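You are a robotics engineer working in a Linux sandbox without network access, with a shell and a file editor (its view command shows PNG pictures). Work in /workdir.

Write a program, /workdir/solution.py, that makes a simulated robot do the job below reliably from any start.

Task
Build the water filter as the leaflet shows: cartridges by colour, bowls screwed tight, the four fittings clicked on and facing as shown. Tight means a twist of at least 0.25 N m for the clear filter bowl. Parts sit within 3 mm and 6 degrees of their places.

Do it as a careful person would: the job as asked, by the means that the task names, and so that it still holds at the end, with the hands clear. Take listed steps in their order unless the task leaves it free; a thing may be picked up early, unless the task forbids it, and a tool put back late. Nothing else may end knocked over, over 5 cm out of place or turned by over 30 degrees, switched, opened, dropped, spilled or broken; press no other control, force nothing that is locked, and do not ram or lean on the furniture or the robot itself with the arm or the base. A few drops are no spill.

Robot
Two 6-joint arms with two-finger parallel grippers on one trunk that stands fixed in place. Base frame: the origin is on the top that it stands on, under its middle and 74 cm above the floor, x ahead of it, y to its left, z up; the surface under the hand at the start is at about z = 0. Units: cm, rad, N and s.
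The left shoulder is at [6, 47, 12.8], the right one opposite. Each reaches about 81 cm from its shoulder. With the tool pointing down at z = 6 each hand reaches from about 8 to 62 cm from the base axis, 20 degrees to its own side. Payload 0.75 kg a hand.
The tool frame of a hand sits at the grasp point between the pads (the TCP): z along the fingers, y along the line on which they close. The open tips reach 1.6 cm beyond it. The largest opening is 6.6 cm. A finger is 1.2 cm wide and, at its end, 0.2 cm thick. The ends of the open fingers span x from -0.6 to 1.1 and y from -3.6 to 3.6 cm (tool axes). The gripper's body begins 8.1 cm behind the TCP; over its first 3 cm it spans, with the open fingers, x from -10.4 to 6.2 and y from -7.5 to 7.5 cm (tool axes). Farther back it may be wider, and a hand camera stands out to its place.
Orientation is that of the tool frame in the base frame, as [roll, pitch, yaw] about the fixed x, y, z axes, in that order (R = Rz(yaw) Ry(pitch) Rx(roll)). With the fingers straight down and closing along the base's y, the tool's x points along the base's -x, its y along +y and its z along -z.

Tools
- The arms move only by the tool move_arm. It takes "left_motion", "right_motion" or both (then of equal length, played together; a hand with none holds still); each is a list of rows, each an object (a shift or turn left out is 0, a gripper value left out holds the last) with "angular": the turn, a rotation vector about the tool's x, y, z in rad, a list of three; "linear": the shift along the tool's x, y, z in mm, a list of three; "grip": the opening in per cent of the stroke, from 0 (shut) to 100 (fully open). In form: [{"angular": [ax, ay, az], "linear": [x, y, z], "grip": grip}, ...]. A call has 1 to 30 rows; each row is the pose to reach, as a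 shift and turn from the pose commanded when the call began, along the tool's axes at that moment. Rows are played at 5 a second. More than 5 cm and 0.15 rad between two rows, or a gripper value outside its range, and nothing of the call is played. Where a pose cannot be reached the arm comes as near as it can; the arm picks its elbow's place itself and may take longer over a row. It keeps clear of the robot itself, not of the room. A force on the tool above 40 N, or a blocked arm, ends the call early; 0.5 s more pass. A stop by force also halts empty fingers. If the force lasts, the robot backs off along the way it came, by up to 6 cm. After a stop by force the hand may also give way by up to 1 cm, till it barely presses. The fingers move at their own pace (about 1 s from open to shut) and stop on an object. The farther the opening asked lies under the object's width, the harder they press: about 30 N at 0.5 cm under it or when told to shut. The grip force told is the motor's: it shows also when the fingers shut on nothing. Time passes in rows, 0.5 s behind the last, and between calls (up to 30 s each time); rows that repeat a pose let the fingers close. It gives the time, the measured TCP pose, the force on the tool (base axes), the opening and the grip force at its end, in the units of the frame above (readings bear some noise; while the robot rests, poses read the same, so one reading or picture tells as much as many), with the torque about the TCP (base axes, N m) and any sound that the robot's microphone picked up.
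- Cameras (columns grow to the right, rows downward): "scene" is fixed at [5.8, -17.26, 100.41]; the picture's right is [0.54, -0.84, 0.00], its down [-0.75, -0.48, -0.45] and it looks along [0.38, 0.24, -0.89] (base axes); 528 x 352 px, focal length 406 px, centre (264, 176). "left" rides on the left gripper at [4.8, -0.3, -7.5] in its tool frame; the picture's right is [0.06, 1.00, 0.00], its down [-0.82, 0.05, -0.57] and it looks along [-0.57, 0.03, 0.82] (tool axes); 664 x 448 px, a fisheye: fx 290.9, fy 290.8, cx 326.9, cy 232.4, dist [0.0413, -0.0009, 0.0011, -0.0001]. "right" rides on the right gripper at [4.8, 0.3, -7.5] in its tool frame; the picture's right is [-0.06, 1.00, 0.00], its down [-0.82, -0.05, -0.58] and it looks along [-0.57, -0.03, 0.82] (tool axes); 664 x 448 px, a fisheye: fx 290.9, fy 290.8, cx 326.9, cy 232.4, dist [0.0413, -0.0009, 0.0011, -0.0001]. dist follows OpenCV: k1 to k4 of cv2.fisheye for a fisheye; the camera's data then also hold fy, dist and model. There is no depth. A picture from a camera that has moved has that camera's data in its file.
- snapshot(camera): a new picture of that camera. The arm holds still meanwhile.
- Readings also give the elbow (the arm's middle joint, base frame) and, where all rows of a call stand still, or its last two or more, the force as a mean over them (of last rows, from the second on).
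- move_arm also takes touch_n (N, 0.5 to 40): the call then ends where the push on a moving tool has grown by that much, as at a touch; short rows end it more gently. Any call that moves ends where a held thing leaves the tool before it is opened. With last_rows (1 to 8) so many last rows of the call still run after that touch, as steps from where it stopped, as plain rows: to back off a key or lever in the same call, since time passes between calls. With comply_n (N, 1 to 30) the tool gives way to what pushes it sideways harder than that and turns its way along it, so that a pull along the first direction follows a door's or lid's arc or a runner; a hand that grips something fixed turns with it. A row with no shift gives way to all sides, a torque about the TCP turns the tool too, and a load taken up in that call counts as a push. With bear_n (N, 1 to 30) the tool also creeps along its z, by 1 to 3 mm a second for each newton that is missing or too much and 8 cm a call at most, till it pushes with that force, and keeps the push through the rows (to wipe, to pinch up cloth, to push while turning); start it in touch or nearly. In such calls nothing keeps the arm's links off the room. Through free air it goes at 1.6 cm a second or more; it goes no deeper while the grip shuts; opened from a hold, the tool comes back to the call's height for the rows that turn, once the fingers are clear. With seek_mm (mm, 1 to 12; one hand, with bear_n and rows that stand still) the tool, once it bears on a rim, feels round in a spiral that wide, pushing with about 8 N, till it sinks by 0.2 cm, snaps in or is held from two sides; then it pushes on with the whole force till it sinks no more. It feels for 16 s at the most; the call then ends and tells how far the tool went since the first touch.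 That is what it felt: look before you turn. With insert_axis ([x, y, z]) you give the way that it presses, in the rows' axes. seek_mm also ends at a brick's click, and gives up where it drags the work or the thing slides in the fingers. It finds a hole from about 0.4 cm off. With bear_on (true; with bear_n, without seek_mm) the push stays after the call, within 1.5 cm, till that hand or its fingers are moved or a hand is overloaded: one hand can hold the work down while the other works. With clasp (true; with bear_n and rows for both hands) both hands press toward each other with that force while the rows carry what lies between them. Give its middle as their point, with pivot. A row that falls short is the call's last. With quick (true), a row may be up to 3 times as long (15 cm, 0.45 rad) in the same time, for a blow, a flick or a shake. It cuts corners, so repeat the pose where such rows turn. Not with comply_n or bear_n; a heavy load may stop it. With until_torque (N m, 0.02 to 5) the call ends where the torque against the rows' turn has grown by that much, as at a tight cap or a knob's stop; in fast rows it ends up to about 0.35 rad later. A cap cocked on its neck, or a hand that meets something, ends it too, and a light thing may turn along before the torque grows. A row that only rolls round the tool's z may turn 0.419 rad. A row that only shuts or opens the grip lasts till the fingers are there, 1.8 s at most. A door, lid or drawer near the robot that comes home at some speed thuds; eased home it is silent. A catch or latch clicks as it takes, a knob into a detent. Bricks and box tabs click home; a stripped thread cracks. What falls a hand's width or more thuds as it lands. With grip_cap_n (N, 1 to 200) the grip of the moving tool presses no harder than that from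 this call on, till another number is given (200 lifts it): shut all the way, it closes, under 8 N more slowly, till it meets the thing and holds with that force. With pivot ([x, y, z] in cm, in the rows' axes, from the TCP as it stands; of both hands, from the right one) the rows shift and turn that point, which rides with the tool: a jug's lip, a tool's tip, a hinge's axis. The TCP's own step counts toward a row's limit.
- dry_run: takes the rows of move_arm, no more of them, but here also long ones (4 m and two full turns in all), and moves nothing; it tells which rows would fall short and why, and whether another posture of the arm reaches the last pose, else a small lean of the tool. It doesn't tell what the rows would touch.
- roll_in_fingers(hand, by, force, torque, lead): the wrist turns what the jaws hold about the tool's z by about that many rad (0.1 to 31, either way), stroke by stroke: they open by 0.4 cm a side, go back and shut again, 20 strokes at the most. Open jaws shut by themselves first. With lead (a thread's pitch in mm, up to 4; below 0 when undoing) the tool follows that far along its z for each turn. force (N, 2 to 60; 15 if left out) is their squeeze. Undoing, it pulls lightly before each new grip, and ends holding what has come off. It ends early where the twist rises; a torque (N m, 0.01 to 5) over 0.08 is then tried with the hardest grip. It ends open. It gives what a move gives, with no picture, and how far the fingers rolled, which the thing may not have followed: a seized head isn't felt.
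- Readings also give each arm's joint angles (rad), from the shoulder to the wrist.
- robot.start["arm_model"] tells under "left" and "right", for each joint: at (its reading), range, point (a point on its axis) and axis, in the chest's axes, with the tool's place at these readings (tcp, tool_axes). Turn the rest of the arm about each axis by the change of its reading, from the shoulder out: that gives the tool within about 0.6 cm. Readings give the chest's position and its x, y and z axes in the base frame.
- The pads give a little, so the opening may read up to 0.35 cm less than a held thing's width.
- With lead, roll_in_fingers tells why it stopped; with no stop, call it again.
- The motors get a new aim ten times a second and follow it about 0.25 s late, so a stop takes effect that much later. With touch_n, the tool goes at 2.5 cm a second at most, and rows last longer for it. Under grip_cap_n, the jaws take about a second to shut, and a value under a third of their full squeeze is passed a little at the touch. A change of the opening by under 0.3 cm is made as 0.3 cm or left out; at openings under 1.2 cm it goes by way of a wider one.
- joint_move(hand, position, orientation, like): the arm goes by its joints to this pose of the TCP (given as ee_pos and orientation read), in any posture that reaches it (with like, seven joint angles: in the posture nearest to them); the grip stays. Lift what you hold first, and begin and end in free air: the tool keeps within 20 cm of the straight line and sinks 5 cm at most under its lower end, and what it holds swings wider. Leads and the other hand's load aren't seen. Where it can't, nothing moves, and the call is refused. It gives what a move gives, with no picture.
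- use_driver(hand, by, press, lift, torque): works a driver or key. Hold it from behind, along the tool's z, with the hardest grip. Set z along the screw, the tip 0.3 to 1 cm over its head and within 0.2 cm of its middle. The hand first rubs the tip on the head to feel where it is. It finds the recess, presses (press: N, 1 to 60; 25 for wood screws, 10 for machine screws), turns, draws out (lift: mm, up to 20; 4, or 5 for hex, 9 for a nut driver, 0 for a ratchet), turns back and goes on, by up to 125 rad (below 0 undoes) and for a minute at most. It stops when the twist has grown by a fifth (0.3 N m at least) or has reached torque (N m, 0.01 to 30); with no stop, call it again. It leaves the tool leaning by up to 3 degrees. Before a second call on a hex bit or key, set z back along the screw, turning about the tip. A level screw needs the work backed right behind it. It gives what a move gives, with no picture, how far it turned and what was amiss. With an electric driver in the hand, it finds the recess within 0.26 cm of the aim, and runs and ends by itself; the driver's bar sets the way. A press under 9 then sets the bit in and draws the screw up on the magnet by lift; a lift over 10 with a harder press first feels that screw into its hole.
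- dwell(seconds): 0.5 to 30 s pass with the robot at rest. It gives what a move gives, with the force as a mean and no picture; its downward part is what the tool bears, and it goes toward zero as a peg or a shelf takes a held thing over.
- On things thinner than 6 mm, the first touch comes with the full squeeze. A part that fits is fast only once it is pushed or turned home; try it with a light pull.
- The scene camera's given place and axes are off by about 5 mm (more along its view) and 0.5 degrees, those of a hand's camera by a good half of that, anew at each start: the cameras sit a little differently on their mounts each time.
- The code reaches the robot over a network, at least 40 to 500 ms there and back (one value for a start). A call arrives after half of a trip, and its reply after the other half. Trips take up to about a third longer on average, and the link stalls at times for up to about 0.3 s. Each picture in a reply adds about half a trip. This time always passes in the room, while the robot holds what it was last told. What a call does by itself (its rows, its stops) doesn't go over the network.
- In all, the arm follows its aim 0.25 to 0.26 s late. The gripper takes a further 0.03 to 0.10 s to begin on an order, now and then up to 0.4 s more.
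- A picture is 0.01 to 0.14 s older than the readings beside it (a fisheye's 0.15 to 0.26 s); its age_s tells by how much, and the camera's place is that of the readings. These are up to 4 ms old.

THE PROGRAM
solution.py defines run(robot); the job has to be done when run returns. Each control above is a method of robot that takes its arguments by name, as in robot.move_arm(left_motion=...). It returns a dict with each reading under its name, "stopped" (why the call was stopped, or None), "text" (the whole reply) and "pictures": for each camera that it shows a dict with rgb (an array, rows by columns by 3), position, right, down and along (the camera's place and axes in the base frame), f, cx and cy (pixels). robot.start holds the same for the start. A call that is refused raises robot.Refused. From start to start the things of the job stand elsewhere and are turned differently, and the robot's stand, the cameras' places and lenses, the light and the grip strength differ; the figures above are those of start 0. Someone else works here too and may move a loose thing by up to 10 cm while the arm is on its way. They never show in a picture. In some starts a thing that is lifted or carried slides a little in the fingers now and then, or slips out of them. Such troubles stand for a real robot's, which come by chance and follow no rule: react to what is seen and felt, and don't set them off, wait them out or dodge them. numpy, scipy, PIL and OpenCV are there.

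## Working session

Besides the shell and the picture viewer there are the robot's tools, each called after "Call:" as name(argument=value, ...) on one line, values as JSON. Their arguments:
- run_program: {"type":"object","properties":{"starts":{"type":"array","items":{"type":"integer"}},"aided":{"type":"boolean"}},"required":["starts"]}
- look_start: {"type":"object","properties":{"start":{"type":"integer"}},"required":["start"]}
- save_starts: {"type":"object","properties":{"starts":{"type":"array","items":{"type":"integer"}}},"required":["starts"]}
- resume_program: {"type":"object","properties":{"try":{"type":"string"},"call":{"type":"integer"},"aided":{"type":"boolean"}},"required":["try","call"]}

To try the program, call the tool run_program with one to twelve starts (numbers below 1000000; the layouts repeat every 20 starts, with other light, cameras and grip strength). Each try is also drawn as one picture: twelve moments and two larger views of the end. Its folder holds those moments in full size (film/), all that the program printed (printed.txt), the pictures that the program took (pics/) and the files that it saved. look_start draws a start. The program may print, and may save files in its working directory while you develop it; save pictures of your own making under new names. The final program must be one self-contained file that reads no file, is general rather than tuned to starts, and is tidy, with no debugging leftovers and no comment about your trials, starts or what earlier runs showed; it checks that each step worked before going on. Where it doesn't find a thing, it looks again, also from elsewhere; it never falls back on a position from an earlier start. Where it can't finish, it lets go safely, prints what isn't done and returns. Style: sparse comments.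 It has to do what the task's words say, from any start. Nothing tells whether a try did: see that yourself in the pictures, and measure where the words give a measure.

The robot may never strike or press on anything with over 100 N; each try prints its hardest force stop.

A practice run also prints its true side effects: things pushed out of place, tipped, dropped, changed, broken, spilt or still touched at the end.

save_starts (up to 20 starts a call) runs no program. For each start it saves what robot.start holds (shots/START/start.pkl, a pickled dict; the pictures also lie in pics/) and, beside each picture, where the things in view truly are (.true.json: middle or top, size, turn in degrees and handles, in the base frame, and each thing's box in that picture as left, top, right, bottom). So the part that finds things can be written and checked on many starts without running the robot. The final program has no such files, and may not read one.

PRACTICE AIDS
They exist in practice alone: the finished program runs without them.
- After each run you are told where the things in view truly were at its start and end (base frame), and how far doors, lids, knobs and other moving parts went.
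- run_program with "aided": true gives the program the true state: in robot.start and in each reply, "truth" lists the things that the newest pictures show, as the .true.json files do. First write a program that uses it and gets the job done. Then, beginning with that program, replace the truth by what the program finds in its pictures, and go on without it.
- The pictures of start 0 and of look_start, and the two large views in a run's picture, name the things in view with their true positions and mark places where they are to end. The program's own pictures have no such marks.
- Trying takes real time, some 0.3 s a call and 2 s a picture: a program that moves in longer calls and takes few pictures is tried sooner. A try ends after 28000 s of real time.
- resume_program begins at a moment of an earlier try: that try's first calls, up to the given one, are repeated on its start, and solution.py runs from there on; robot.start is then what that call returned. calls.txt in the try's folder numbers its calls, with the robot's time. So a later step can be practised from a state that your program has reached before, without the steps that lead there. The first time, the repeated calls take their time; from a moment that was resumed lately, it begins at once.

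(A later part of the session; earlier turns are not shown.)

```bash
cd /workdir && cat src/b_vision.py; cat dev/harness.py dev/full.py dev/xl.py dev/build.py dev/ck.py dev/show.py
```

```text
class Solid:
    """A convex piece of one colour."""

    def __init__(self, points, colour=None, weight=1.0):
        hull = ConvexHull(points)
        self.colour, self.weight = colour, weight
        self.points = hull.points[hull.vertices]
        self.centre = (self.points.min(0) + self.points.max(0)) / 2
        self.radius = np.linalg.norm(self.points - self.centre, axis=1).max()
        self.planes, face = np.unique(hull.equations.round(6), axis=0, return_inverse=True)
        face = face.ravel()
        f, k = np.nonzero(face[:, None] < face[hull.neighbors])
        self.faces = np.c_[face[f], face[hull.neighbors[f, k]]]
        self.a = hull.points[hull.simplices[f, (k + 1) % 3]]
        self.b = hull.points[hull.simplices[f, (k + 2) % 3]]

    def outline(self, eye, step):
        """Points on the silhouette, `step` radians apart, with their outward normals."""
        front = self.planes[:, :3] @ eye + self.planes[:, 3] > 0
        rim = front[self.faces[:, 0]] != front[self.faces[:, 1]]
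        a, b = self.a[rim], self.b[rim]
        n = np.cross(a - eye, b - eye)
        span = np.arctan2(np.linalg.norm(n, axis=1), np.sum((a - eye) * (b - eye), axis=1))
        n = unit(n) * np.sign(n @ (eye - self.centre))[:, None]
        run = np.cumsum(span)
        at = np.arange(step / 2, span.sum(), max(step, span.sum() / 160))
        i = np.searchsorted(run, at)
        return b[i] + (a[i] - b[i]) * ((run[i] - at) / span[i])[:, None], n[i]

    def hit(self, eye, rays):
        """Distance along each ray at which it enters the piece."""
        depth = np.full(len(rays), np.inf)
        to = self.centre - eye
        near = np.nonzero(to @ to - np.maximum(rays @ to, 0) ** 2 < self.radius ** 2)[0]
        slope = rays[near] @ self.planes[:, :3].T + 1e-12
        t = -(self.planes[:, :3] @ eye + self.planes[:, 3]) / slope
        enter = np.where(slope < 0, t, 0).max(1)
        through = enter < np.where(slope > 0, t, np.inf).min(1)
        depth[near[through]] = enter[through]
        return depth


def lathe(profile, colour=None, at=(0, 0, 0), axis=Z, weight=1.0, sides=32):
    """A convex solid of revolution from (radius, height) pairs."""
    u = unit(np.cross(axis, X if abs(axis[0]) < 0.9 else Y))
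    a = np.arange(sides)[:, None] * 2 * np.pi / sides
    circle = np.cos(a) * u + np.sin(a) * np.cross(axis, u)
    return Solid(np.vstack([circle * r + axis * h + at for r, h in profile]), colour, weight)


def block(low, high, colour=None, bevel=0.0, weight=1.0):
    """A box; a bevel rounds its edges."""
    signs = np.array([[x, y, z] for x in (-1, 1) for y in (-1, 1) for z in (-1, 1)])
    middle, half = np.add(low, high) / 2, np.subtract(high, low) / 2 - bevel
    ball = unit(np.array([[x, y, z] for x in (0, 1) for y in (0, 1) for z in (0, 1)][1:], float))
    return Solid(np.vstack([middle + s * (half + bevel * ball) for s in signs]), colour, weight)


class Tube:
    """A round bar along a path."""

    def __init__(self, path, radius, colour, weight=1.0):
        run = np.r_[0, np.cumsum(np.linalg.norm(np.diff(path, axis=0), axis=1))]
        at = np.arange(0, run[-1], radius / 2)
        self.path = np.array([np.interp(at, run, c) for c in np.transpose(path)]).T
        self.along = unit(np.gradient(self.path, axis=0))
        self.radius, self.colour, self.weight = radius, colour, weight

    def outline(self, eye, step):
        stride = max(1, round(2 * step * norm(self.path[0] - eye) / self.radius))
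        path = self.path[::stride]
        across = unit(np.cross(self.along[::stride], path - eye))
        back = self.radius * (eye - path) / np.sum((eye - path) ** 2, axis=1, keepdims=True)
        n = unit(np.vstack([back + across, back - across]))
        return np.vstack([path, path]) + self.radius * n, n

    def hit(self, eye, rays):
        to = self.path - eye
        ahead = rays @ to.T
        inside = self.radius ** 2 - np.sum(to ** 2, axis=1) + ahead ** 2
        return np.where((inside > 0) & (ahead > 0), ahead - np.sqrt(np.abs(inside)), np.inf).min(1)


COLOURS = {
    'red': (lambda r, g, b: r - np.maximum(g, b), 0.5),
    'blue': (lambda r, g, b: b - r, 0.45),
    'band': (lambda r, g, b: b - r, 0.2),
    'yellow': (lambda r, g, b: (r + g) / 2 - b, 0.35),
    'green': (lambda r, g, b: g - r, 0.25),
    'dark': (lambda r, g, b: -np.maximum(np.maximum(r, g), b), None),
    'white': (lambda r, g, b: 1.5 * np.minimum(np.minimum(r, g), b), None),
    'glass': (lambda r, g, b: 2 * (b - r), None),
    'grey': (lambda r, g, b: 5 * (r + b - 2 * g), None),
    'chrome': (lambda r, g, b: g + b, None),
}
FAINT = {'glass': 1.5, 'grey': 1.0, 'chrome': 2.5}  # for these, any contrast counts as an edge


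class View:
    """A picture with its camera; `read` is the camera's pose as the robot tells it."""

    def __init__(self, picture):
        self.rgb = np.asarray(picture['rgb'], np.float32)
        self.size = np.array(self.rgb.shape[1::-1])
        axes = np.array([picture[k] for k in ('right', 'down', 'along')], float).T
        self.read = frame(picture['position'], Rotation.from_matrix(axes).as_matrix())
        self.f = np.array([picture['f'], picture.get('fy', picture['f'])])
        self.c = np.array([picture['cx'], picture['cy']]) - 0.5
        self.dist = picture.get('dist')
        self.fisheye = picture.get('model') == 'fisheye'
        self.slopes = {}

    def bend(self, angle):
        if not self.fisheye:
            return np.tan(np.minimum(angle, 1.5))
        return angle * np.polyval(np.r_[self.dist[::-1], 1], angle ** 2)

    def pixel(self, P):
        off = np.hypot(P[..., 0], P[..., 1]) + 1e-12
        return P[..., :2] * (self.bend(np.arctan2(off, P[..., 2])) / off)[..., None] * self.f + self.c

    def ray(self, uv):
        xy = (np.asarray(uv, float) - self.c) / self.f
        table = np.linspace(0, 1.5, 600)
        angle = np.interp(np.linalg.norm(xy, axis=-1), self.bend(table), table)[..., None]
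        return np.concatenate([unit(xy) * np.sin(angle), np.cos(angle)], axis=-1)

    def inside(self, uv, margin=4):
        ok = np.all((uv > margin) & (uv < self.size - 1 - margin), axis=-1)
        return ok & (np.linalg.norm(uv - self.c, axis=-1) < self.size[0] / 2 - 8) if self.fisheye else ok

    def sample(self, uv):
        uv = uv.astype(np.float32)
        return cv2.remap(self.rgb, uv[..., 0], uv[..., 1], cv2.INTER_LINEAR, borderMode=cv2.BORDER_REPLICATE)

    def shade(self, colour, rgb=None):
        """How much each pixel is of a colour."""
        rgb = np.log((self.rgb if rgb is None else rgb) + 12)
        return COLOURS[colour][0](rgb[..., 0], rgb[..., 1], rgb[..., 2])

    def slope(self, colour):
        """The blurred gradient of a colour."""
        if colour not in self.slopes:
            shade, least = self.shade(colour), COLOURS[colour][1]
            shade = cv2.GaussianBlur(np.clip(shade, 0.3 * least, 1.5 * least) if least else shade, (0, 0), 1.8)
            self.slopes[colour] = np.dstack([cv2.Sobel(shade, cv2.CV_32F, *d) for d in ((1, 0), (0, 1))])
        return self.slopes[colour]


def first_hit(scene, rays):
    """For rays of the camera: the depth and colour of the first piece of the scene they meet."""
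    depth, colour = np.full(len(rays), np.inf), np.full(len(rays), '', object)
    for pieces, T in scene:
        eye, local = inv(T)[:3, 3], rays @ T[:3, :3]
        for piece in pieces:
            d = piece.hit(eye, local)
            nearer = d < depth
            depth[nearer], colour[nearer] = d[nearer], piece.colour
    return depth, colour


class Edges:
    """The visible outline of a model at pose T in the camera's frame."""

    def __init__(self, view, pieces, T, others=(), spacing=3.0):
        self.view = view
        eye = inv(T)[:3, 3]
        found = [(*p.outline(eye, spacing / view.f[0]), i) for i, p in enumerate(pieces) if p.colour and p.weight]
        P, N = np.vstack([f[0] for f in found]), np.vstack([f[1] for f in found])
        index = np.concatenate([np.full(len(f[0]), f[2]) for f in found])
        colour = np.array([p.colour for p in pieces], object)[index]
        Pc, Nc = carry(T, P), N @ T[:3, :3].T
        uv, depth = view.pixel(Pc), np.linalg.norm(Pc, axis=1)
        scene = [(pieces, T), *others]
        _, colour_in = first_hit(scene, unit(unit(Pc) - 2 * Nc / view.f[0]))
        depth_on, _ = first_hit(scene, unit(unit(Pc) + 0.3 * Nc / view.f[0]))
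        depth_out, colour_out = first_hit(scene, unit(unit(Pc) + 3 * Nc / view.f[0]))
        seen = view.inside(uv) & (colour_in == colour) & (colour_out != colour) & (depth_on > depth - 0.05)
        seen &= (depth_out > depth) | (np.not_equal(colour_out, None) & (depth_out > depth - 0.5))
        seen &= (colour != 'glass') | (colour_out != 'band')
        along = view.pixel(Pc + 0.01 * unit(np.cross(Pc, Nc))) - uv
        normal = unit(along[:, ::-1] * [1, -1])
        normal *= np.sign(np.sum(normal * (view.pixel(Pc + 0.01 * Nc) - uv), axis=1))[:, None]
        self.P, self.uv, self.normal = P[seen], uv[seen], normal[seen]
        self.colour, self.index = colour[seen], index[seen]
        self.weight = np.array([p.weight for p in pieces])[self.index]

    def response(self, uv, reach):
        """Strength of an edge of the right kind at whole pixels along each normal."""
        steps = np.arange(-reach - 2, reach + 3)
        line = uv[:, None] + steps[:, None] * self.normal[:, None]
        side = self.normal[:, None, ::-1] * [1, -1]
        rgb = sum(self.view.sample(line + k * side) for k in (-1, 0, 1)) / 3
        change = np.linalg.norm(rgb[:, 2:] - rgb[:, :-2], axis=2)
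        score = np.zeros((len(uv), 2 * reach + 1))
        for colour in set(self.colour):
            mine = self.colour == colour
            shade, least = self.view.shade(colour, rgb[mine]), COLOURS[colour][1]
            score[mine] = shade[:, :-4] - shade[:, 4:]
            if colour == 'grey':
                change[mine] = 0.6 * change[mine] + 70 * np.maximum(shade[:, :-2] - shade[:, 2:], 0)
            if colour in FAINT:
                light = np.log(rgb[mine] + 12)
                contrast = FAINT[colour] * np.abs(light[:, :-4] - light[:, 4:]).max(2)
                score[mine] = contrast + np.maximum(score[mine], 0) * (colour != 'chrome')
            if least:
                score[mine] *= np.clip(2 * shade[:, :-4] / least - 1, 0, 1) * np.clip(1.5 - shade[:, 4:] / np.maximum(shade[:, :-4], 0.01), 0.5, 1)
        return np.clip(score, 0, 0.6) * self.view.inside(line[:, 2:-2], 2), change

    def search(self, reach):
        """Looks along each normal for the edge; keeps its pixel and how sure it is."""
        score, change = self.response(self.uv, reach)
        left, mid, right = change[:, :-2], change[:, 1:-1], change[:, 2:]
        offset = np.arange(-reach, reach + 1)
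        peak = score * (mid >= left) * (mid > right) * np.clip(mid / 12, 0, 1) * (mid / (mid.max(1, keepdims=True) + 1e-6)) ** 0.3
        i, k = np.arange(len(score)), np.argmax(peak * np.exp(-0.5 * (offset / reach) ** 2), axis=1)
        fine = 0.5 * (left[i, k] - right[i, k]) / np.minimum(left[i, k] - 2 * mid[i, k] + right[i, k], -1e-6)
        self.found = self.uv + (offset[k] + np.clip(fine, -0.5, 0.5))[:, None] * self.normal
        self.sure = np.clip((peak[i, k] - 0.08) / 0.2, 0, 1)

    def tinted(self):
        """Where a piece that has no hue shows one."""
        hue = np.ptp(np.log(self.view.sample((self.uv - 3 * self.normal)[None])[0] + 12), axis=1)
        return (hue > 0.45) & np.isin(self.colour, ('dark', 'white', 'grey'))

    def pixels(self, T):
        return self.view.pixel(carry(T, self.P))

    def misfit(self, T):
        return np.sum((self.pixels(T) - self.found) * self.normal, axis=1)

    def support(self, uv):
        """For each of many placings of the outline: the share of it that lies on edges."""
        uv, score = uv.astype(np.float32), np.zeros(len(uv))
        for colour in set(self.colour):
            mine = self.colour == colour
            slope = cv2.remap(self.view.slope(colour), uv[:, mine, 0], uv[:, mine, 1], cv2.INTER_NEAREST)
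            fall = -np.sum(slope * self.normal[mine], axis=2)
            score += np.clip(2.5 * (np.abs(fall) if colour == 'chrome' else fall), 0, 1) @ self.weight[mine]
        return score / (self.weight.sum() + 5)


class Fit:
    """Lays a model on a picture's edges.

    place(x) is its pose in the camera's frame, for `size` unknowns x of unit spread;
    others(T) lists what else is in view when it stands at T.
    """

    def __init__(self, view, pieces, place, size, others):
        self.place = place

        def edges(spacing):
            T = place(self.x)
            return Edges(view, pieces, T, others(T), spacing)

        results = []
        for rough in (True, False):
            self.x, self.cov = np.zeros(size), np.eye(size)
            if rough:
                self.scatter(edges(5.0))
            for reach in (6, 4, 3, 2):
                outline = edges(3.0)
                if len(outline.P) < 10:
                    break
                self.refine(outline, reach)
            good = np.zeros(len(outline.P), bool)
            if len(good) >= 10:
                good = (np.abs(outline.misfit(place(self.x))) < 1.2) & (outline.sure > 0.3) & ~outline.tinted()
            count = good @ outline.weight
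            results.append((count / max(outline.weight.sum(), 1), count, self.x, self.cov, outline, good))
            if results[-1][0] > 0.85:
                break
        self.share, self.count, self.x, self.cov, self.edges, self.good = max(results, key=lambda r: r[0] * r[1])

    def slopes(self, measure):
        now = measure(self.place(self.x))
        return now, np.array([measure(self.place(self.x + 1e-3 * d)) - now for d in np.eye(len(self.x))]) / 1e-3

    def scatter(self, edges):
        """Tries many placings along the unknowns that move the outline most."""
        if len(edges.P) < 6:
            return
        uv, J = self.slopes(edges.pixels)
        ways, size, _ = np.linalg.svd(J.reshape(len(J), -1), full_matrices=False)
        ways = ways[:, size > 0.7 * np.sqrt(len(uv))]
        J, best, random = np.tensordot(ways.T, J, 1), np.zeros((1, ways.shape[1])), np.random.default_rng(0)
        for scale, count in ((1.3, 4000), (0.35, 1500), (0.12, 800)):
            tries = best[random.integers(len(best), size=count)] + scale * random.normal(size=(count, len(J)))
            tries = np.vstack([best, tries])
            score = edges.support(uv + np.tensordot(tries, J, 1)) - 0.004 * np.sum(tries ** 2, axis=1)
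            best = tries[np.argsort(-score)[:20]]
        self.x = ways @ best[0]

    def refine(self, edges, reach):
        edges.search(reach)
        r, J = self.slopes(edges.misfit)
        step, least = np.zeros(len(J)), max(0.6, reach / 4)
        for width in np.geomspace(reach, least, 6):
            w = edges.sure * edges.weight / (1 + ((r + step @ J) / width) ** 2) ** 2 / (2 * least) ** 2
            self.cov = np.linalg.inv((J * w) @ J.T + np.eye(len(J)))
            step = -self.cov @ (J @ (w * r) + self.x)
        self.x = self.x + step


def scan(view, camera, pieces, cells, size, others):
    """The best supported pose in each cell of a level grid, the best first."""
    found = []
    for cell in cells:
        T = inv(camera) @ cell
        if not view.inside(view.pixel(T[:3, 3]), 0):
            continue
        edges = Edges(view, pieces, T, others, spacing=4.0)
        if len(edges.P) < 12:
            continue
        steps = np.linspace(-size / 2, size / 2, int(size * view.f[0] / norm(T[:3, 3]) / 3) + 2)
        shifts = np.array([[x, y, 0] for x in steps for y in steps])
        score = edges.support(view.pixel(carry(T, edges.P) + (shifts @ camera[:3, :3])[:, None]))
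        found.append((score.max(), frame(shifts[score.argmax()]) @ cell))
    return sorted(found, key=lambda f: -f[0])
import pickle, time, base64, zlib, traceback
np.set_printoptions(precision=2, suppress=True, linewidth=200)
class Spy:
    def __init__(s, robot, n=0):
        s.r, s.start, s.Refused, s.n, s.truth, s.out = robot, robot.start, robot.Refused, n, None, open('log.txt', 'w')
        s.clock = 0; s.snaps = 0
    def __getattr__(s, name):
        def f(**kw):
            t0 = time.time(); r = getattr(s.r, name)(**kw); s.n += 1; dt = f'[{time.time()-t0:.1f}s {r.get("clock", s.clock):.0f}]'
            s.clock = r.get('clock', s.clock)
            if r.get('truth'): s.truth = r['truth']
            opts = {k: v for k, v in kw.items() if 'motion' not in k and k not in ('like', 'position', 'orientation')}
            side = kw.get('hand') or ('left' if 'left_motion' in kw else 'right')
            if name == 'snapshot': s.snaps += 1; log('  #', s.n, dt, 'snapshot', kw['camera'], s.snaps)
            else:
                extra = [l for l in r['text'].split('\n') if not l.startswith(('left_', 'right_', 'clock', 'chest', 'left joints', 'right joints'))]
                log('  #', s.n, dt, name, len(kw.get(side + '_motion', [])), opts or '', r.get(side + '_ee_pos'), 'F', r.get(side + '_wrist_force'), 'T', r.get(side + '_torque'), 'o', r.get(side + '_opening'), r.get(side + '_gripper_force'), r['stopped'] or '', ' | '.join(extra))
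            return r
        return f
SPY = None
def log(*a):
    print(*a, file=SPY.out, flush=True)
def say(*a):
    log(*a); print(*a)
ALL = {k.name: k for k in KIT}
ARMF = ['q', 'aim', 'aim_known', 'bias', 'told_mount', 'mount', 'mount_share', 'x', 'doubt', 'width', 'hold', 'opening']
def state(job):
    return dict(n=SPY.n, model={k: SPY.start[k] for k in ('arm_model', 'chest position', 'chest axes')},
        things=[(t.kind.name, {k: v for k, v in vars(t).items() if k != 'kind'}) for t in job.things],
        arms=[({k: getattr(a, k) for k in ARMF}, job.things.index(a.held) if a.held else None) for a in job.arms])
def mark(job, tag):
    pickle.dump(state(job), open(f'ck_{tag}.pkl', 'wb')); log('CHECKPOINT', tag, SPY.n, 'clock', SPY.clock)
def restore(robot, s):
    job = Job.__new__(Job); job.robot = robot; job.things = []
    for name, d in s['things']:
        t = Thing(ALL[name], None); vars(t).update(d); job.things.append(t)
    job.arms = []
    for side, (d, h) in zip(('left', 'right'), s['arms']):
        a = Arm.__new__(Arm); a.snapped = False; vars(a).update(d); a.robot, a.side, a.sign = robot, side, 1 if side == 'left' else -1
        a.chain = Chain(s['model'], side); a.held = None if h is None else job.things[h]; job.arms.append(a)
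    job.left, job.right = job.arms
    return job
RESUME = None
JOB = None
def begin(robot):
    global SPY, JOB
    SPY = Spy(robot)
    if RESUME:
        s = pickle.loads(zlib.decompress(base64.b64decode(RESUME))); SPY.n = s['n']; SPY.start = {**robot.start, **s['model']}
        JOB = restore(SPY, s)
    else: JOB = Job(SPY)
    return JOB
_look = Arm.look
def look(self):
    v = _look(self); v.n = SPY.n; v.fits = []
    pickle.dump(dict(state=state(JOB), side=self.side, truth=SPY.truth, view={k: (x.astype(np.uint8) if k == 'rgb' else x) for k, x in vars(v).items() if k not in ('arm', 'fingers', 'slopes', 'fits')}), open(f'view_{v.n:04d}.pkl', 'wb'))
    return v
Arm.look = look
_fit = Fit.__init__
def fit_init(self, view, pieces, *a, **k):
    _fit(self, view, pieces, *a, **k)
    name = next((kind.name for kind in [BASE, *KIT] if kind.pieces is pieces), 'fingers')
    if SPY: log('      fit', getattr(view, 'n', 0), name, f'{self.share:.2f} {self.count:.0f}', f'|x|={norm(self.x):.1f}', self.x if len(self.x) == 6 else '')
    if SPY and hasattr(view, 'fits') and len(self.good):
        view.fits.append((name, self.edges.pixels(self.place(self.x)), self.good)); pickle.dump(view.fits, open(f'fits_{view.n:04d}.pkl', 'wb'))
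Fit.__init__ = fit_init
def truths(word=''):
    T = SPY.truth or []
    T = T['things'] if isinstance(T, dict) else T
    return [(t['name'], t['centre'], t['yaw'], t['tilt']) for t in T if word in t['name']]
import os
def brief(a):
    if isinstance(a,Arm): return a.side
    if isinstance(a,Thing): return a.kind.name+str(a.pose[:3,3])
    if isinstance(a,Kind): return a.name
    if isinstance(a,np.ndarray): return str(a[:3,3] if a.shape==(4,4) else a)
    if isinstance(a,(list,tuple)): return '('+' '.join(brief(x) for x in a)+')'
    if isinstance(a,float): return f'{a:.2f}'
    return str(a) if not isinstance(a,View) else 'view'
def traced(cls,name,loud=False):
    f=getattr(cls,name)
    def g(self,*a,**k):
        try: r=f(self,*a,**k)
        except Exception as e:
            if not getattr(e,'told',0): e.told=1; say(f'!! {SPY.n} {name}: {type(e).__name__} {e}')
            raise
        (say if loud else log)(f'{SPY.n} {name}',brief(a),'->',brief(r)); return r
    setattr(cls,name,g)
for _n in 'plan sweep stroke pick align release hand_over refind seated push_ring offset find_base calibrate survey fit travel watch'.split():
    if hasattr(Job,_n): traced(Job,_n)
traced(Arm,'press'); traced(Arm,'settle')
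_jfit=Job.fit
def jfit(self,kind,seat,*a):
    mark(self,f'{SPY.n:04d}'); log('=====',kind.name,seat[:3,3]); return _jfit(self,kind,seat,*a)
Job.fit=jfit
_watch=Job.watch
def watch(self,arm,*a,**k):
    try: return _watch(self,arm,*a,**k)
    finally:
        if arm.held and SPY.truth:
            T=arm.hand()@arm.hold; log('   held',T[:3,3],'hold',arm.hold[:3,3],'tilt',round(tilt_of(T),1),'truth',mine(arm.held.kind.name.split()[-1],T))
Job.watch=watch
def run(robot):
    job=begin(robot); t0=time.time()
    try:
        if not RESUME: job.prepare()
        job.build()
    except Trouble as e: say('Stopped:',e)
    except Exception: say(traceback.format_exc()[-900:])
    mark(job,'end'); job.finish(); say('calls',SPY.n,'pics',SPY.snaps,'real',round(time.time()-t0))
def nearest(job,kind): return min((t for t in job.things if t.kind is kind and t.seat is None),key=lambda t:norm(t.pose[:2,3]-job.left.base()[:2,3]))
def mine(word,T): return min(truths(word),key=lambda t:norm(np.array(t[1][:2])-T[:2,3]),default=None)
def where(job,arm,seat,word,tag):
    v=arm.look(); job.see_base(v); job.see_held(v); T=inv(arm.base()@seat)@arm.hand()@arm.hold
    say(tag,T[:3,3],turn_of(T[:3,:3])[:2],arm.hold[:3,3],(mine(word,arm.hand()) or [0])[1:])
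"""build.py [dev scripts] [checkpoint.pkl]: joins src/*.py (and dev scripts) into solution.py"""
import sys, glob, base64, zlib, pickle
parts=[open(f).read().strip('\n') for f in sorted(glob.glob('/workdir/src/*.py'))]
for f in sys.argv[1:]:
    if f.endswith('.pkl'):
        parts.append('RESUME = %r'%base64.b64encode(zlib.compress(open(f,'rb').read())).decode()); print('resume at call',pickle.load(open(f,'rb'))['n'])
    else: parts.append(open(f).read().strip('\n'))
open('/workdir/solution.py','w').write('\n\n\n'.join(parts)+'\n')
compile(open('/workdir/solution.py').read(),'solution.py','exec')
"""ck.py RUN CALL: checkpoint from a saved view -> /tmp/ck.pkl"""
import sys,glob,pickle
d=sorted(glob.glob(f'/workdir/runs/{int(sys.argv[1]):03d}_*'))[0]
pickle.dump(pickle.load(open(f'{d}/view_{int(sys.argv[2]):04d}.pkl','rb'))['state'],open('/tmp/ck.pkl','wb'))
import sys; sys.path.insert(0,'/workdir/dev')
from vis import *
import os
exec(open('/workdir/dev/harness.py').read().split('_look = Arm.look')[0])
def rundir(r): return sorted(glob.glob(f'/workdir/runs/{int(r):03d}_*'))[0] if str(r).isdigit() else '/workdir/runs/'+r
def load(r,n):
    d=pickle.load(open(f'{rundir(r)}/view_{n:04d}.pkl','rb')); job=restore(None,d['state']); v=View.__new__(View); vars(v).update(d['view'])
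    v.rgb=v.rgb.astype(np.float32); v.slopes={}; v.arm=getattr(job,d['side']); v.fingers=fingers(v.arm.opening); v.truth=d['truth']
    return job,v
def numbers(r): return [int(f[-8:-4]) for f in sorted(glob.glob(f'{rundir(r)}/view_*.pkl'))]
def picture(r,n,scale=1.0,crop=None,dots=True,gamma=0.8):
    d=pickle.load(open(f'{rundir(r)}/view_{n:04d}.pkl','rb')); im=(255*(d['view']['rgb']/255)**gamma).astype(np.uint8)
    im=cv2.resize(im,None,fx=scale,fy=scale,interpolation=cv2.INTER_CUBIC if scale>1 else cv2.INTER_AREA); f=f'{rundir(r)}/fits_{n:04d}.pkl'
    if dots and os.path.exists(f):
        for name,uv,good in pickle.load(open(f,'rb')):
            for u,g in zip(uv,good): cv2.circle(im,tuple(np.round(((u+.5)*scale-.5)*8).astype(int)),6,(0,255,0) if g else (255,0,255),-1,cv2.LINE_AA,3)
    im=im[::-1,::-1]
    if crop: im=im[int(crop[1]*scale):int(crop[3]*scale),int(crop[0]*scale):int(crop[2]*scale)]
    im=np.ascontiguousarray(im); cv2.putText(im,str(n),(3,14),0,0.5,(255,255,0),1); return im
if __name__=='__main__':
    import argparse
    p=argparse.ArgumentParser(); p.add_argument('run'); p.add_argument('n',nargs='*',type=int); p.add_argument('-s',type=float,default=0.8); p.add_argument('-c',type=int,default=3); p.add_argument('--crop',type=int,nargs=4); p.add_argument('-p',action='store_true'); p.add_argument('-o',default='a')
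    a=p.parse_args(); N=numbers(a.run)
    ns=[n if n in N else min(N,key=lambda m:abs(m-n)) for n in a.n] or N
    mont([picture(a.run,n,a.s,a.crop,not a.p) for n in ns],f'/workdir/v/{a.o}.png',cols=min(a.c,len(ns)))
```

```bash
cd /workdir && python3 dev/build.py dev/harness.py dev/xl.py dev/full.py runs/023_start0/ck_0778.pkl && ls runs
```

```text
resume at call 778
002_start1
003_start0
004_start0
005_start0
006_start0
007_start0
008_start0
009_start0
010_start0
011_start0
012_start0
013_start0
014_start0
015_start0
016_start0
017_start0
018_start0
019_start0
020_start0
021_start0
022_start0
023_start0
```

Call:
resume_program(try="023_start0", call=778, aided=true)

```text
start 0: the program ran to its end; ended at 1677 s after 52 calls; force stops 1, the hardest at 40 N; side effects: none; picture: runs/024_start0/film.png
truly, at the start (base frame, cm): water filter base middle [40.4, -2.5, 3.3], turned -89.0 degrees; red seal ring middle [26.7, 30.7, 2.0], turned -89.0 degrees; yellow filter cartridge middle [43.3, 23.6, 4.9], turned -89.0 degrees; blue end plug middle [35.2, 30.9, 2.3], turned -89.0 degrees; red seal ring middle [26.8, 23.2, 2.0], turned -89.0 degrees; black filter cartridge middle [43.2, 31.1, 4.9], turned -89.0 degrees; blue end plug middle [35.3, 23.4, 2.3], turned -89.0 degrees; red seal ring middle [27.0, 15.7, 2.0], turned -89.0 degrees; green filter cartridge middle [43.5, 16.1, 4.9], turned -89.0 degrees; blue end plug middle [35.5, 15.9, 2.3], turned -89.0 degrees; clear filter bowl middle [43.8, -22.4, 5.8], turned -89.0 degrees; clear filter bowl middle [44.1, -32.4, 5.8], turned -89.0 degrees; clear filter bowl middle [35.1, -36.1, 5.8], turned -89.0 degrees; grey inlet elbow middle [27.2, 6.0, 2.6], turned -89.0 degrees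; filter gauge middle [27.4, -3.8, 3.7], turned -89.0 degrees; red filter lever middle [27.7, -12.3, 2.5], turned -89.0 degrees
truly, at the end (base frame, cm): water filter base middle [40.4, -2.5, 3.3], turned -89.0 degrees; red seal ring middle [42.6, 6.2, 3.8], turned -87.0 degrees; yellow filter cartridge middle [42.5, 6.2, 7.5], turned -108.0 degrees; blue end plug middle [42.6, 6.1, 11.6], turned -104.0 degrees; red seal ring middle [42.8, -2.4, 3.8], turned -132.0 degrees; black filter cartridge middle [42.7, -2.5, 7.5], turned -124.0 degrees; blue end plug middle [42.8, -2.5, 11.6], turned -129.0 degrees; red seal ring middle [43.0, -11.0, 3.8], turned -146.0 degrees; green filter cartridge middle [43.0, -11.0, 7.5], turned -144.0 degrees; blue end plug middle [43.0, -11.0, 11.6], turned -141.0 degrees; clear filter bowl middle [42.6, 6.1, 8.8], turned -154.0 degrees; clear filter bowl middle [42.8, -2.5, 8.8], turned 117.0 degrees; clear filter bowl middle [43.0, -11.1, 8.8], turned 101.0 degrees; grey inlet elbow middle [35.7, 9.8, 5.2], turned -89.0 degrees; filter gauge middle [35.9, 1.7, 6.3], turned -89.0 degrees; red filter lever middle [34.9, -6.9, 5.1], turned -90.0 degrees
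!! 817 seated: Lost the spout is not seen on its seat
the spout is not seen on its seat
!! 829 fit: Trouble no spout was found
Stopped: no spout was found
Not done: the spout on its pin.
calls 830 pics 16 real 220
```

```bash
cd /workdir && cut -c1-330 runs/024_start0/log.txt | head -120; python3 dev/show.py 24 -s 0.6 -c 4
```

```text
CHECKPOINT 0778 778 clock 0
===== spout [ -4.41 -11.6    2.6 ]
778 plan (spout[ 31.55 -24.43   0.99] [ -4.41 -11.6    2.6 ] 2.10 100) -> (right 5 1.06 1.06)
  # 779 [2.0s 1568] move_arm 7  [36.25, -6.45, 17.61] F [-4.4, -5.2, -4.9] T [0.27, -0.17, 0.03] o 2.69 0.0  
  # 780 [5.4s 1575] move_arm 30  [33.14, -17.37, 17.68] F [7.8, 8.6, 3.6] T [-0.22, 0.25, -0.05] o 2.69 0.1  
  # 781 [3.5s 1580] move_arm 20  [31.14, -23.7, 14.82] F [0.9, 0.1, -1.2] T [0.1, -0.09, 0.03] o 2.69 0.1  
781 travel (right [ 30.89 -24.5   14.52]) -> None
  # 782 [1.1s 1580] snapshot right 1
      fit 782 base 0.98 106 |x|=0.5 
      fit 782 spout 0.61 76 |x|=1.1 [-0.79  0.07 -0.15  0.47 -0.23 -0.49]
  # 783 [1.0s 1582] joint_move 0 {'hand': 'right'} [30.4, -23.76, 14.86] F [7.8, 5.9, 2.5] T [-0.2, 0.24, -0.05] o 2.69 0.1  
  # 784 [0.7s 1583] joint_move 0 {'hand': 'right'} [30.39, -23.81, 14.83] F [-1.3, -3.0, -3.0] T [0.29, -0.18, 0.03] o 2.69 0.1  
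784 settle ([ 30.22 -24.43  14.48] 0.20) -> True
  # 785 [3.3s 1588] move_arm 18  [30.44, -23.66, 5.83] F [2.9, 1.8, 0.2] T [-0.08, -0.01, 0.02] o 2.69 0.0  
  # 786 [1.1s 1588] snapshot right 2
      fit 786 base 0.97 67 |x|=0.6 
      fit 786 spout 0.67 80 |x|=1.5 [ 0.3   0.64 -0.66 -0.14  0.11  1.13]
  # 787 [1.1s 1590] joint_move 0 {'hand': 'right'} [30.52, -23.53, 5.62] F [-5.8, -4.5, 0.4] T [-0.33, 0.16, -0.05] o 2.69 0.1  
  # 788 [0.8s 1591] joint_move 0 {'hand': 'right'} [30.54, -23.5, 5.63] F [-0.7, -0.8, -3.2] T [0.21, -0.26, 0.04] o 2.69 0.1  
788 settle ([ 30.32 -24.3    5.25] 0.20) -> True
  # 789 [0.8s 1592] joint_move 0 {'hand': 'right'} [30.61, -23.59, 5.22] F [0.8, 2.0, 5.2] T [-0.24, 0.18, -0.1] o 2.69 0.1  
  # 790 [0.8s 1593] joint_move 0 {'hand': 'right'} [30.54, -23.58, 5.14] F [-3.0, -1.8, -2.3] T [0.15, -0.2, 0.07] o 2.69 0.0  
790 settle ([ 30.32 -24.3    4.8 ] 0.08 [0. 0. 1.]) -> True
  # 791 [5.3s 1595] move_arm 3 {'grip_cap_n': 200} [30.59, -23.66, 5.16] F [-0.2, -1.7, 0.7] T [0.01, -0.01, -0.02] o 0.87 29.7  
  # 792 [6.2s 1598] move_arm 7  [30.57, -23.68, 7.68] F [3.1, 1.3, -1.6] T [0.0, 0.07, -0.01] o 0.87 30.7  
  # 793 [1.3s 1598] snapshot right 3
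      fit 793 base 0.97 78 |x|=0.5 
      fit 793 spout 0.67 41 |x|=1.5 [ 0.46 -0.59  0.27 -0.96 -0.82 -0.26]
793 watch (right) -> None
   held [ 30.84 -24.19   3.27] hold [-0.24 -0.04  4.09] tilt 1.8 truth None
793 pick (right spout[ 31.   -24.21   0.82] 1.06 5) -> None
  # 794 [3.6s 1601] move_arm 11  [30.45, -23.55, 20.22] F [3.3, 4.5, 1.5] T [-0.21, 0.11, 0.0] o 0.87 30.1  
  # 795 [4.4s 1606] move_arm 16  [35.54, -13.71, 10.53] F [0.2, 1.2, -1.2] T [-0.07, 0.05, -0.01] o 0.87 30.1  
795 travel (right [ 35.49 -14.58  10.29]) -> None
  # 796 [1.2s 1606] snapshot right 4
      fit 796 base 0.96 140 |x|=0.5 
      fit 796 spout 0.80 47 |x|=0.9 [-0.02 -0.33 -0.5   0.08  0.37  0.59]
796 watch (right) -> None
   held [ 35.89 -14.15   6.24] hold [-0.13 -0.09  3.97] tilt 1.5 truth None
796 offset (right [ -4.41 -11.6    2.6 ]) -> [0.02 0.27 2.73]
  # 797 [2.0s 1608] joint_move 0 {'hand': 'right'} [35.58, -13.9, 9.54] F [-0.6, 0.5, 2.2] T [-0.08, 0.01, 0.0] o 0.87 29.9  
  # 798 [1.5s 1609] joint_move 0 {'hand': 'right'} [35.68, -13.88, 9.56] F [-4.0, -4.2, -4.3] T [0.21, -0.09, 0.01] o 0.87 29.7  
  # 799 [1.4s 1610] joint_move 0 {'hand': 'right'} [35.71, -13.86, 9.6] F [0.0, 0.6, -0.9] T [-0.06, 0.0, -0.02] o 0.87 30.0  
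799 settle ([ 35.51 -14.61   9.26] 0.05 [-0.13 -0.09  3.97]) -> True
  # 800 [1.2s 1610] snapshot right 5
      fit 800 base 0.96 132 |x|=1.0 
      fit 800 spout 0.81 51 |x|=0.4 [ 0.2   0.12 -0.27 -0.02  0.02  0.23]
800 watch (right) -> None
   held [ 35.94 -14.34   5.38] hold [-0.07 -0.08  3.91] tilt 0.4 truth None
800 offset (right [ -4.41 -11.6    2.6 ]) -> [0.08 0.09 1.87]
  # 801 [1.6s 1612] joint_move 0 {'hand': 'right'} [35.57, -13.92, 9.42] F [5.6, 5.4, 1.4] T [-0.21, 0.25, -0.07] o 0.87 30.1  
  # 802 [1.2s 1613] joint_move 0 {'hand': 'right'} [35.51, -13.9, 9.47] F [2.3, 4.2, -5.1] T [0.01, -0.05, 0.05] o 0.87 30.3  
  # 803 [1.2s 1614] joint_move 0 {'hand': 'right'} [35.61, -13.87, 9.52] F [1.0, 0.4, -0.8] T [-0.21, 0.23, -0.04] o 0.87 29.8  
  # 804 [1.2s 1615] joint_move 0 {'hand': 'right'} [35.62, -13.86, 9.54] F [-0.7, -1.7, -2.5] T [0.1, -0.1, 0.01] o 0.87 29.8  
804 settle ([ 35.46 -14.61   9.19] 0.05 [-0.07 -0.08  3.91]) -> True
804 align (right [ -4.41 -11.6    2.6 ] 1.06 1.80 0.05) -> None
  # 805 [6.9s 1617] move_arm 7  [35.74, -13.81, 8.99] F [0.8, 0.8, 4.0] T [-0.21, 0.01, 0.01] o 0.87 30.2  
  # 806 [3.1s 1617] snapshot right 6
      fit 806 base 0.96 132 |x|=1.3 
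      fit 806 spout 0.79 45 |x|=1.4 [-0.67  0.23 -1.06 -0.04  0.56  0.23]
806 watch (right) -> None
   held [ 35.98 -14.3    5.03] hold [-0.07 -0.05  3.64] tilt 2.7 truth None
  # 807 [20.1s 1622] move_arm 13  [35.93, -13.79, 8.98] F [-1.7, -0.6, 17.0] T [-0.68, 0.43, 0.03] o 0.87 30.0  
807 press ([ 35.66 -14.58   7.24] 6) -> True
  # 808 [3.1s 1622] snapshot right 7
      fit 808 base 0.96 132 |x|=1.2 
      fit 808 spout 0.76 44 |x|=0.9 [-0.24  0.11 -0.69  0.09  0.44  0.  ]
808 watch (right) -> None
   held [ 36.06 -14.23   5.18] hold [-0.01 -0.05  3.47] tilt 3.0 truth None
808 offset (right [ -4.41 -11.6    2.6 ]) -> [0.2  0.19 1.67]
  # 809 [21.6s 1626] move_arm 13  [36.07, -13.76, 8.97] F [-2.4, -2.3, 16.9] T [-0.45, 0.43, 0.02] o 0.87 30.4  
809 press ([ 35.72 -14.55   7.07] 12) -> True
  # 810 [3.0s 1626] snapshot right 8
      fit 810 base 0.96 126 |x|=0.7 
      fit 810 spout 0.75 43 |x|=0.4 [-0.14  0.01 -0.31  0.12  0.24  0.11]
810 watch (right) -> None
   held [ 36.11 -14.22   5.25] hold [ 0.01 -0.06  3.39] tilt 2.8 truth None
810 offset (right [ -4.41 -11.6    2.6 ]) -> [0.24 0.2  1.75]
  # 811 [22.0s 1630] move_arm 13  [36.17, -13.75, 8.96] F [-5.7, -6.6, 14.4] T [-0.26, 0.24, 0.02] o 0.87 30.0  
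811 press ([ 35.76 -14.54   7.  ] 20) -> True
  # 812 [3.0s 1630] snapshot right 9
      fit 812 base 0.88 106 |x|=0.6 
      fit 812 spout 0.80 45 |x|=0.7 [-0.27 -0.11 -0.47 -0.16  0.44 -0.  ]
812 watch (right) -> None
   held [ 36.16 -14.24   5.37] hold [ 0.06 -0.05  3.27] tilt 3.2 truth None
812 offset (right [ -4.41 -11.6    2.6 ]) -> [0.29 0.19 1.86]
  # 813 [16.5s 1634] move_arm 13  [36.29, -13.82, 8.96] F [0.2, 1.1, 1.6] T [-0.1, 0.06, 0.03] o 0.87 29.1 stopped in row 10 (right hand): the force on the tool passed its limit at 40 N (the readings are from after the stop); the commanded pose is now the measured one stops so far: 1, the hardest at 40 N | stopped in row 10 (rig
813 press ([ 35.83 -14.55   6.88] 28) -> False
  # 814 [3.1s 1634] snapshot right 10
      fit 814 base 0.74 78 |x|=0.8 
      fit 814 spout 0.73 41 |x|=0.4 [-0.13  0.01 -0.21 -0.05  0.26  0.02]
814 watch (right) -> None
   held [ 36.2  -14.25   5.45] hold [ 0.09 -0.05  3.22] tilt 2.9 truth None
814 offset (right [ -4.41 -11.6    2.6 ]) -> [0.33 0.17 1.94]
  # 815 [12.3s 1636] move_arm 3 {'grip_cap_n': 200} [36.26, -13.79, 8.96] F [-0.6, -0.4, 0.5] T [-0.01, -0.09, 0.03] o 2.58 0.0  stops so far: 1, the hardest at 40 N
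  # 816 [15.1s 1641] move_arm 18  [36.24, -13.8, 17.97] F [2.6, 2.0, 0.3] T [-0.12, 0.04, 0.02] o 2.58 0.1  stops so far: 1, the hardest at 40 N
816 release (right 9.35) -> None
  # 817 [1.1s 1641] snapshot right 11
      fit 817 base 0.69 80 |x|=0.6 
      fit 817 spout 0.36 36 |x|=3.9 [ 1.71  2.48 -0.28 -2.28  0.84 -0.19]
!! 817 seated: Lost the spout is not seen on its seat
  # 818 [1.1s 1643] joint_move 0 {'hand': 'right'} [36.2, -13.84, 18.05] F [-4.3, -3.5, -5.3] T [0.21, -0.26, 0.01] o 2.58 0.0  stops so far: 1, the hardest at 40 N
  # 819 [5.2s 1650] move_arm 30  [35.02, -13.45, 19.38] F [4.2, 4.7, -1.6] T [0.02, 0.04, -0.02] o 2.58 0.3  stops so far: 1, the hardest at 40 N
  # 820 [3.6s 1655] move_arm 19  [34.27, -13.2, 19.97] F [5.9, 6.7, 4.6] T [-0.19, 0.22, 0.02] o 2.58 0.1  stops so far: 1, the hardest at 40 N
820 travel (right [ 34.3  -13.81  19.5 ]) -> None
  # 821 [1.1s 1655] snapshot right 12
      fit 821 base 0.85 115 |x|=0.3 
      fit 821 spout 0.00 0 |x|=0.0 [0. 0. 0. 0. 0. 0.]
      fit 821 spout 0.00 0 |x|=0.0 [0. 0. 0. 0. 0. 0.]
      fit 821 spout 0.00 0 |x|=0.0 [0. 0. 0. 0. 0. 0.]
      fit 821 spout 0.00 0 |x|=0.0 [0. 0. 0. 0. 0. 0.]
      fit 821 spout 0.00 0 |x|=0.0 [0. 0. 0. 0. 0. 0.]
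  # 822 [2.2s 1658] move_arm 8  [27.03, -13.54, 19.84] F [-3.1, -5.5, -4.8] T [0.25, -0.19, -0.02] o 2.58 0.0  stops so far: 1, the hardest at 40 N
822 travel (right [ 27.3  -13.81  19.5 ]) -> None
  # 823 [1.2s 1658] snapshot right 13
      fit 823 base 0.79 64 |x|=0.2 
      fit 823 spout 0.00 0 |x|=0.0 [0. 0. 0. 0. 0. 0.]
      fit 823 spout 0.00 0 |x|=0.0 [0. 0. 0. 0. 0. 0.]
      fit 823 spout 0.00 0 |x|=0.0 [0. 0. 0. 0. 0. 0.]
      fit 823 spout 0.00 0 |x|=0.0 [0. 0. 0. 0. 0. 0.]
```

View /workdir/runs/024_start0/film.png

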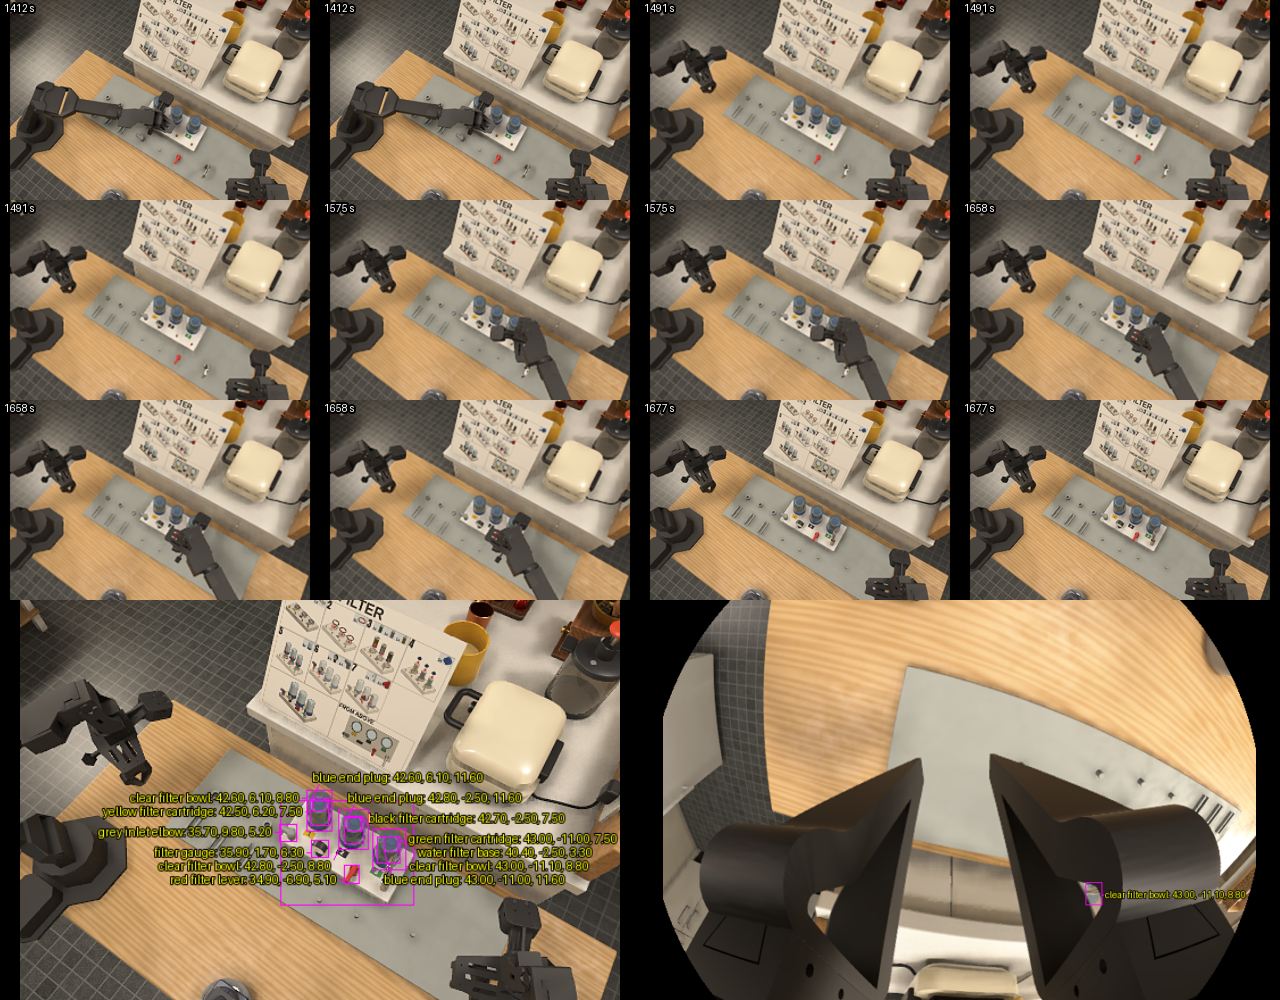

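View /workdir/v/a.png

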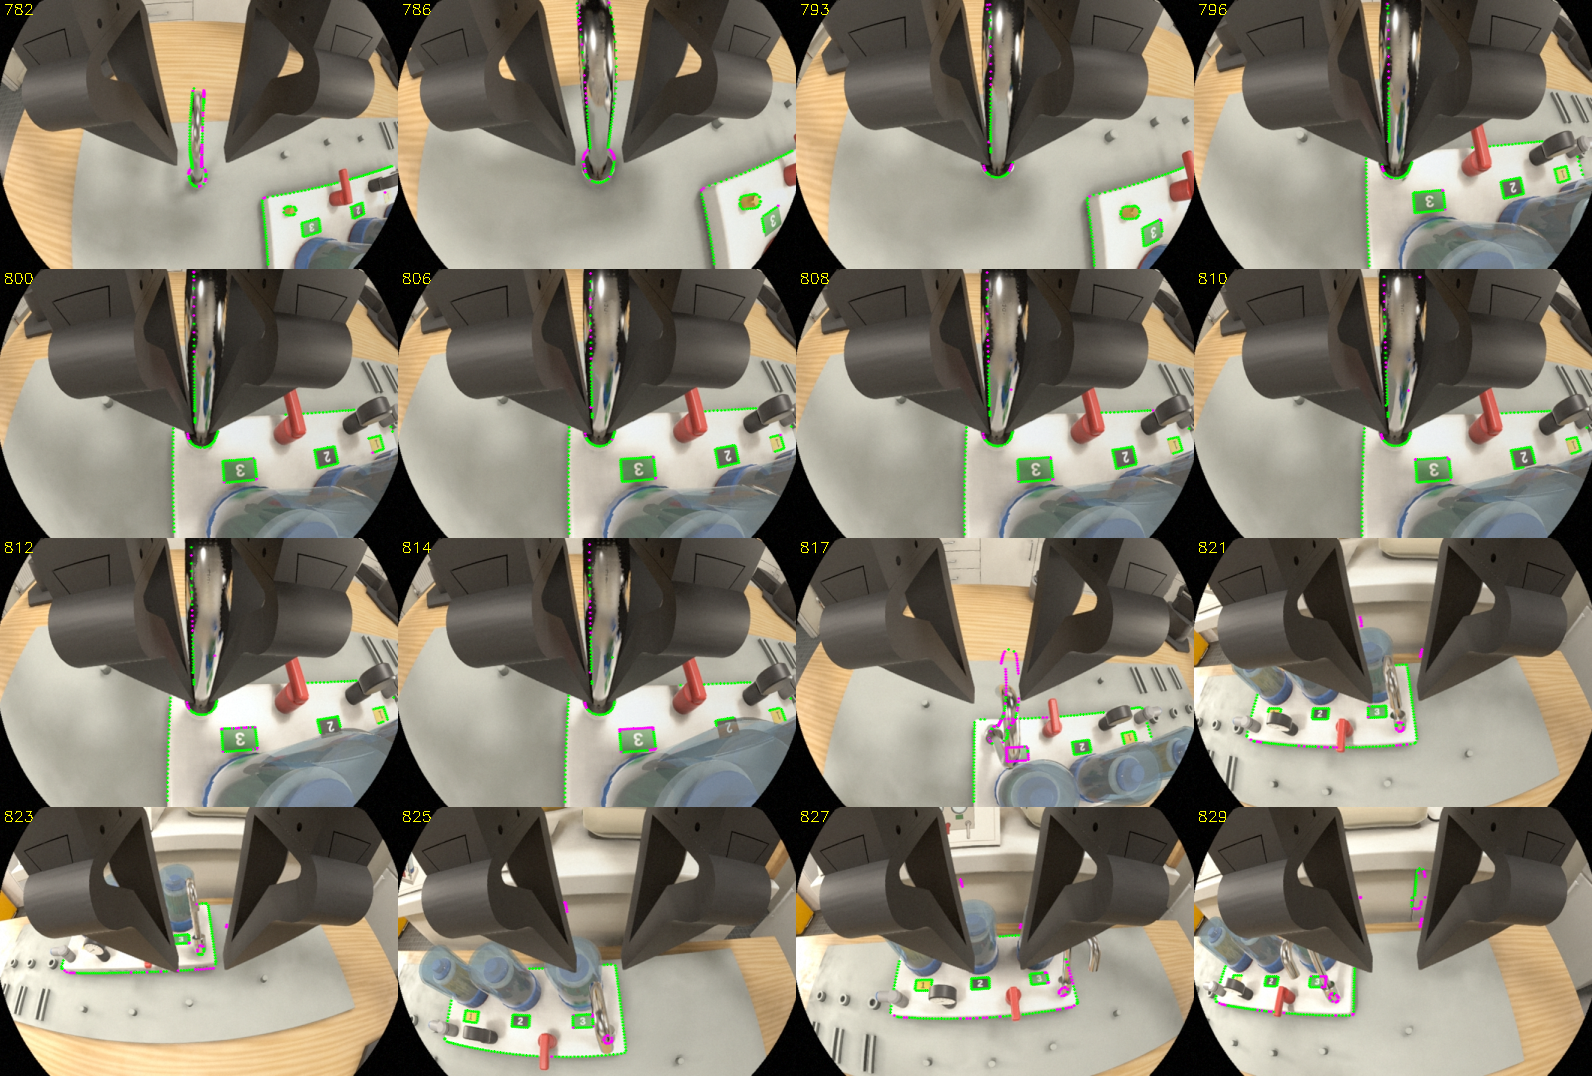

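```bash
cd /workdir && python3 dev/show.py 24 800 806 810 814 817 827 -s 1.0 -c 3 -p; sed -n 120,200p runs/024_start0/log.txt | cut -c1-200 | grep -v "0.00 0"; grep "# 813" runs/024_start0/log.txt
```

```text
  # 824 [3.0s 1662] move_arm 12  [40.14, -13.04, 19.95] F [-0.8, -1.3, -1.8] T [0.08, -0.16, -0.02] o 2.58 0.2  stops so far: 1, the hardest at 40 N
824 travel (right [ 40.3  -13.81  19.5 ]) -> None
  # 825 [1.1s 1662] snapshot right 14
      fit 825 base 0.87 132 |x|=0.4 
  # 826 [2.7s 1666] move_arm 10  [34.3, -4.43, 20.09] F [-7.5, -11.0, -6.3] T [0.27, -0.13, 0.0] o 2.58 0.1  stops so far: 1, the hardest at 40 N
826 travel (right [34.3  -4.81 19.5 ]) -> None
  # 827 [1.1s 1666] snapshot right 15
      fit 827 base 0.80 118 |x|=0.6 
  # 828 [3.4s 1672] move_arm 15  [34.45, -22.15, 19.76] F [1.3, 0.5, -0.6] T [0.22, -0.18, 0.03] o 2.58 0.0  stops so far: 1, the hardest at 40 N
828 travel (right [ 34.3  -22.81  19.5 ]) -> None
  # 829 [1.0s 1672] snapshot right 16
      fit 829 base 0.71 78 |x|=0.5 
      fit 829 spout 0.58 22 |x|=1.1 [-0.16  0.22 -0.19 -0.85 -0.16 -0.62]
829 refind (right spout[ 36.3  -13.81   3.46]) -> None
!! 829 fit: Trouble no spout was found
Stopped: no spout was found
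CHECKPOINT end 829 clock 1671.5
  # 830 [3.1s 1676] move_arm 15  [24.3, -35.51, 25.16] F [0.5, -0.2, -2.0] T [0.18, -0.25, 0.02] o 2.58 0.1  stops so far: 1, the hardest at 40 N
830 travel (right [ 24. -36.  25.]) -> None
calls 830 pics 16 real 220
  # 813 [16.5s 1634] move_arm 13  [36.29, -13.82, 8.96] F [0.2, 1.1, 1.6] T [-0.1, 0.06, 0.03] o 0.87 29.1 stopped in row 10 (right hand): the force on the tool passed its limit at 40 N (the readings are from after the stop); the commanded pose is now the measured one stops so far: 1, the hardest at 40 N | stopped in row 10 (right hand): the force on the tool passed its limit at 40 N (the readings are from after the stop); the commanded pose is now the measured one
```

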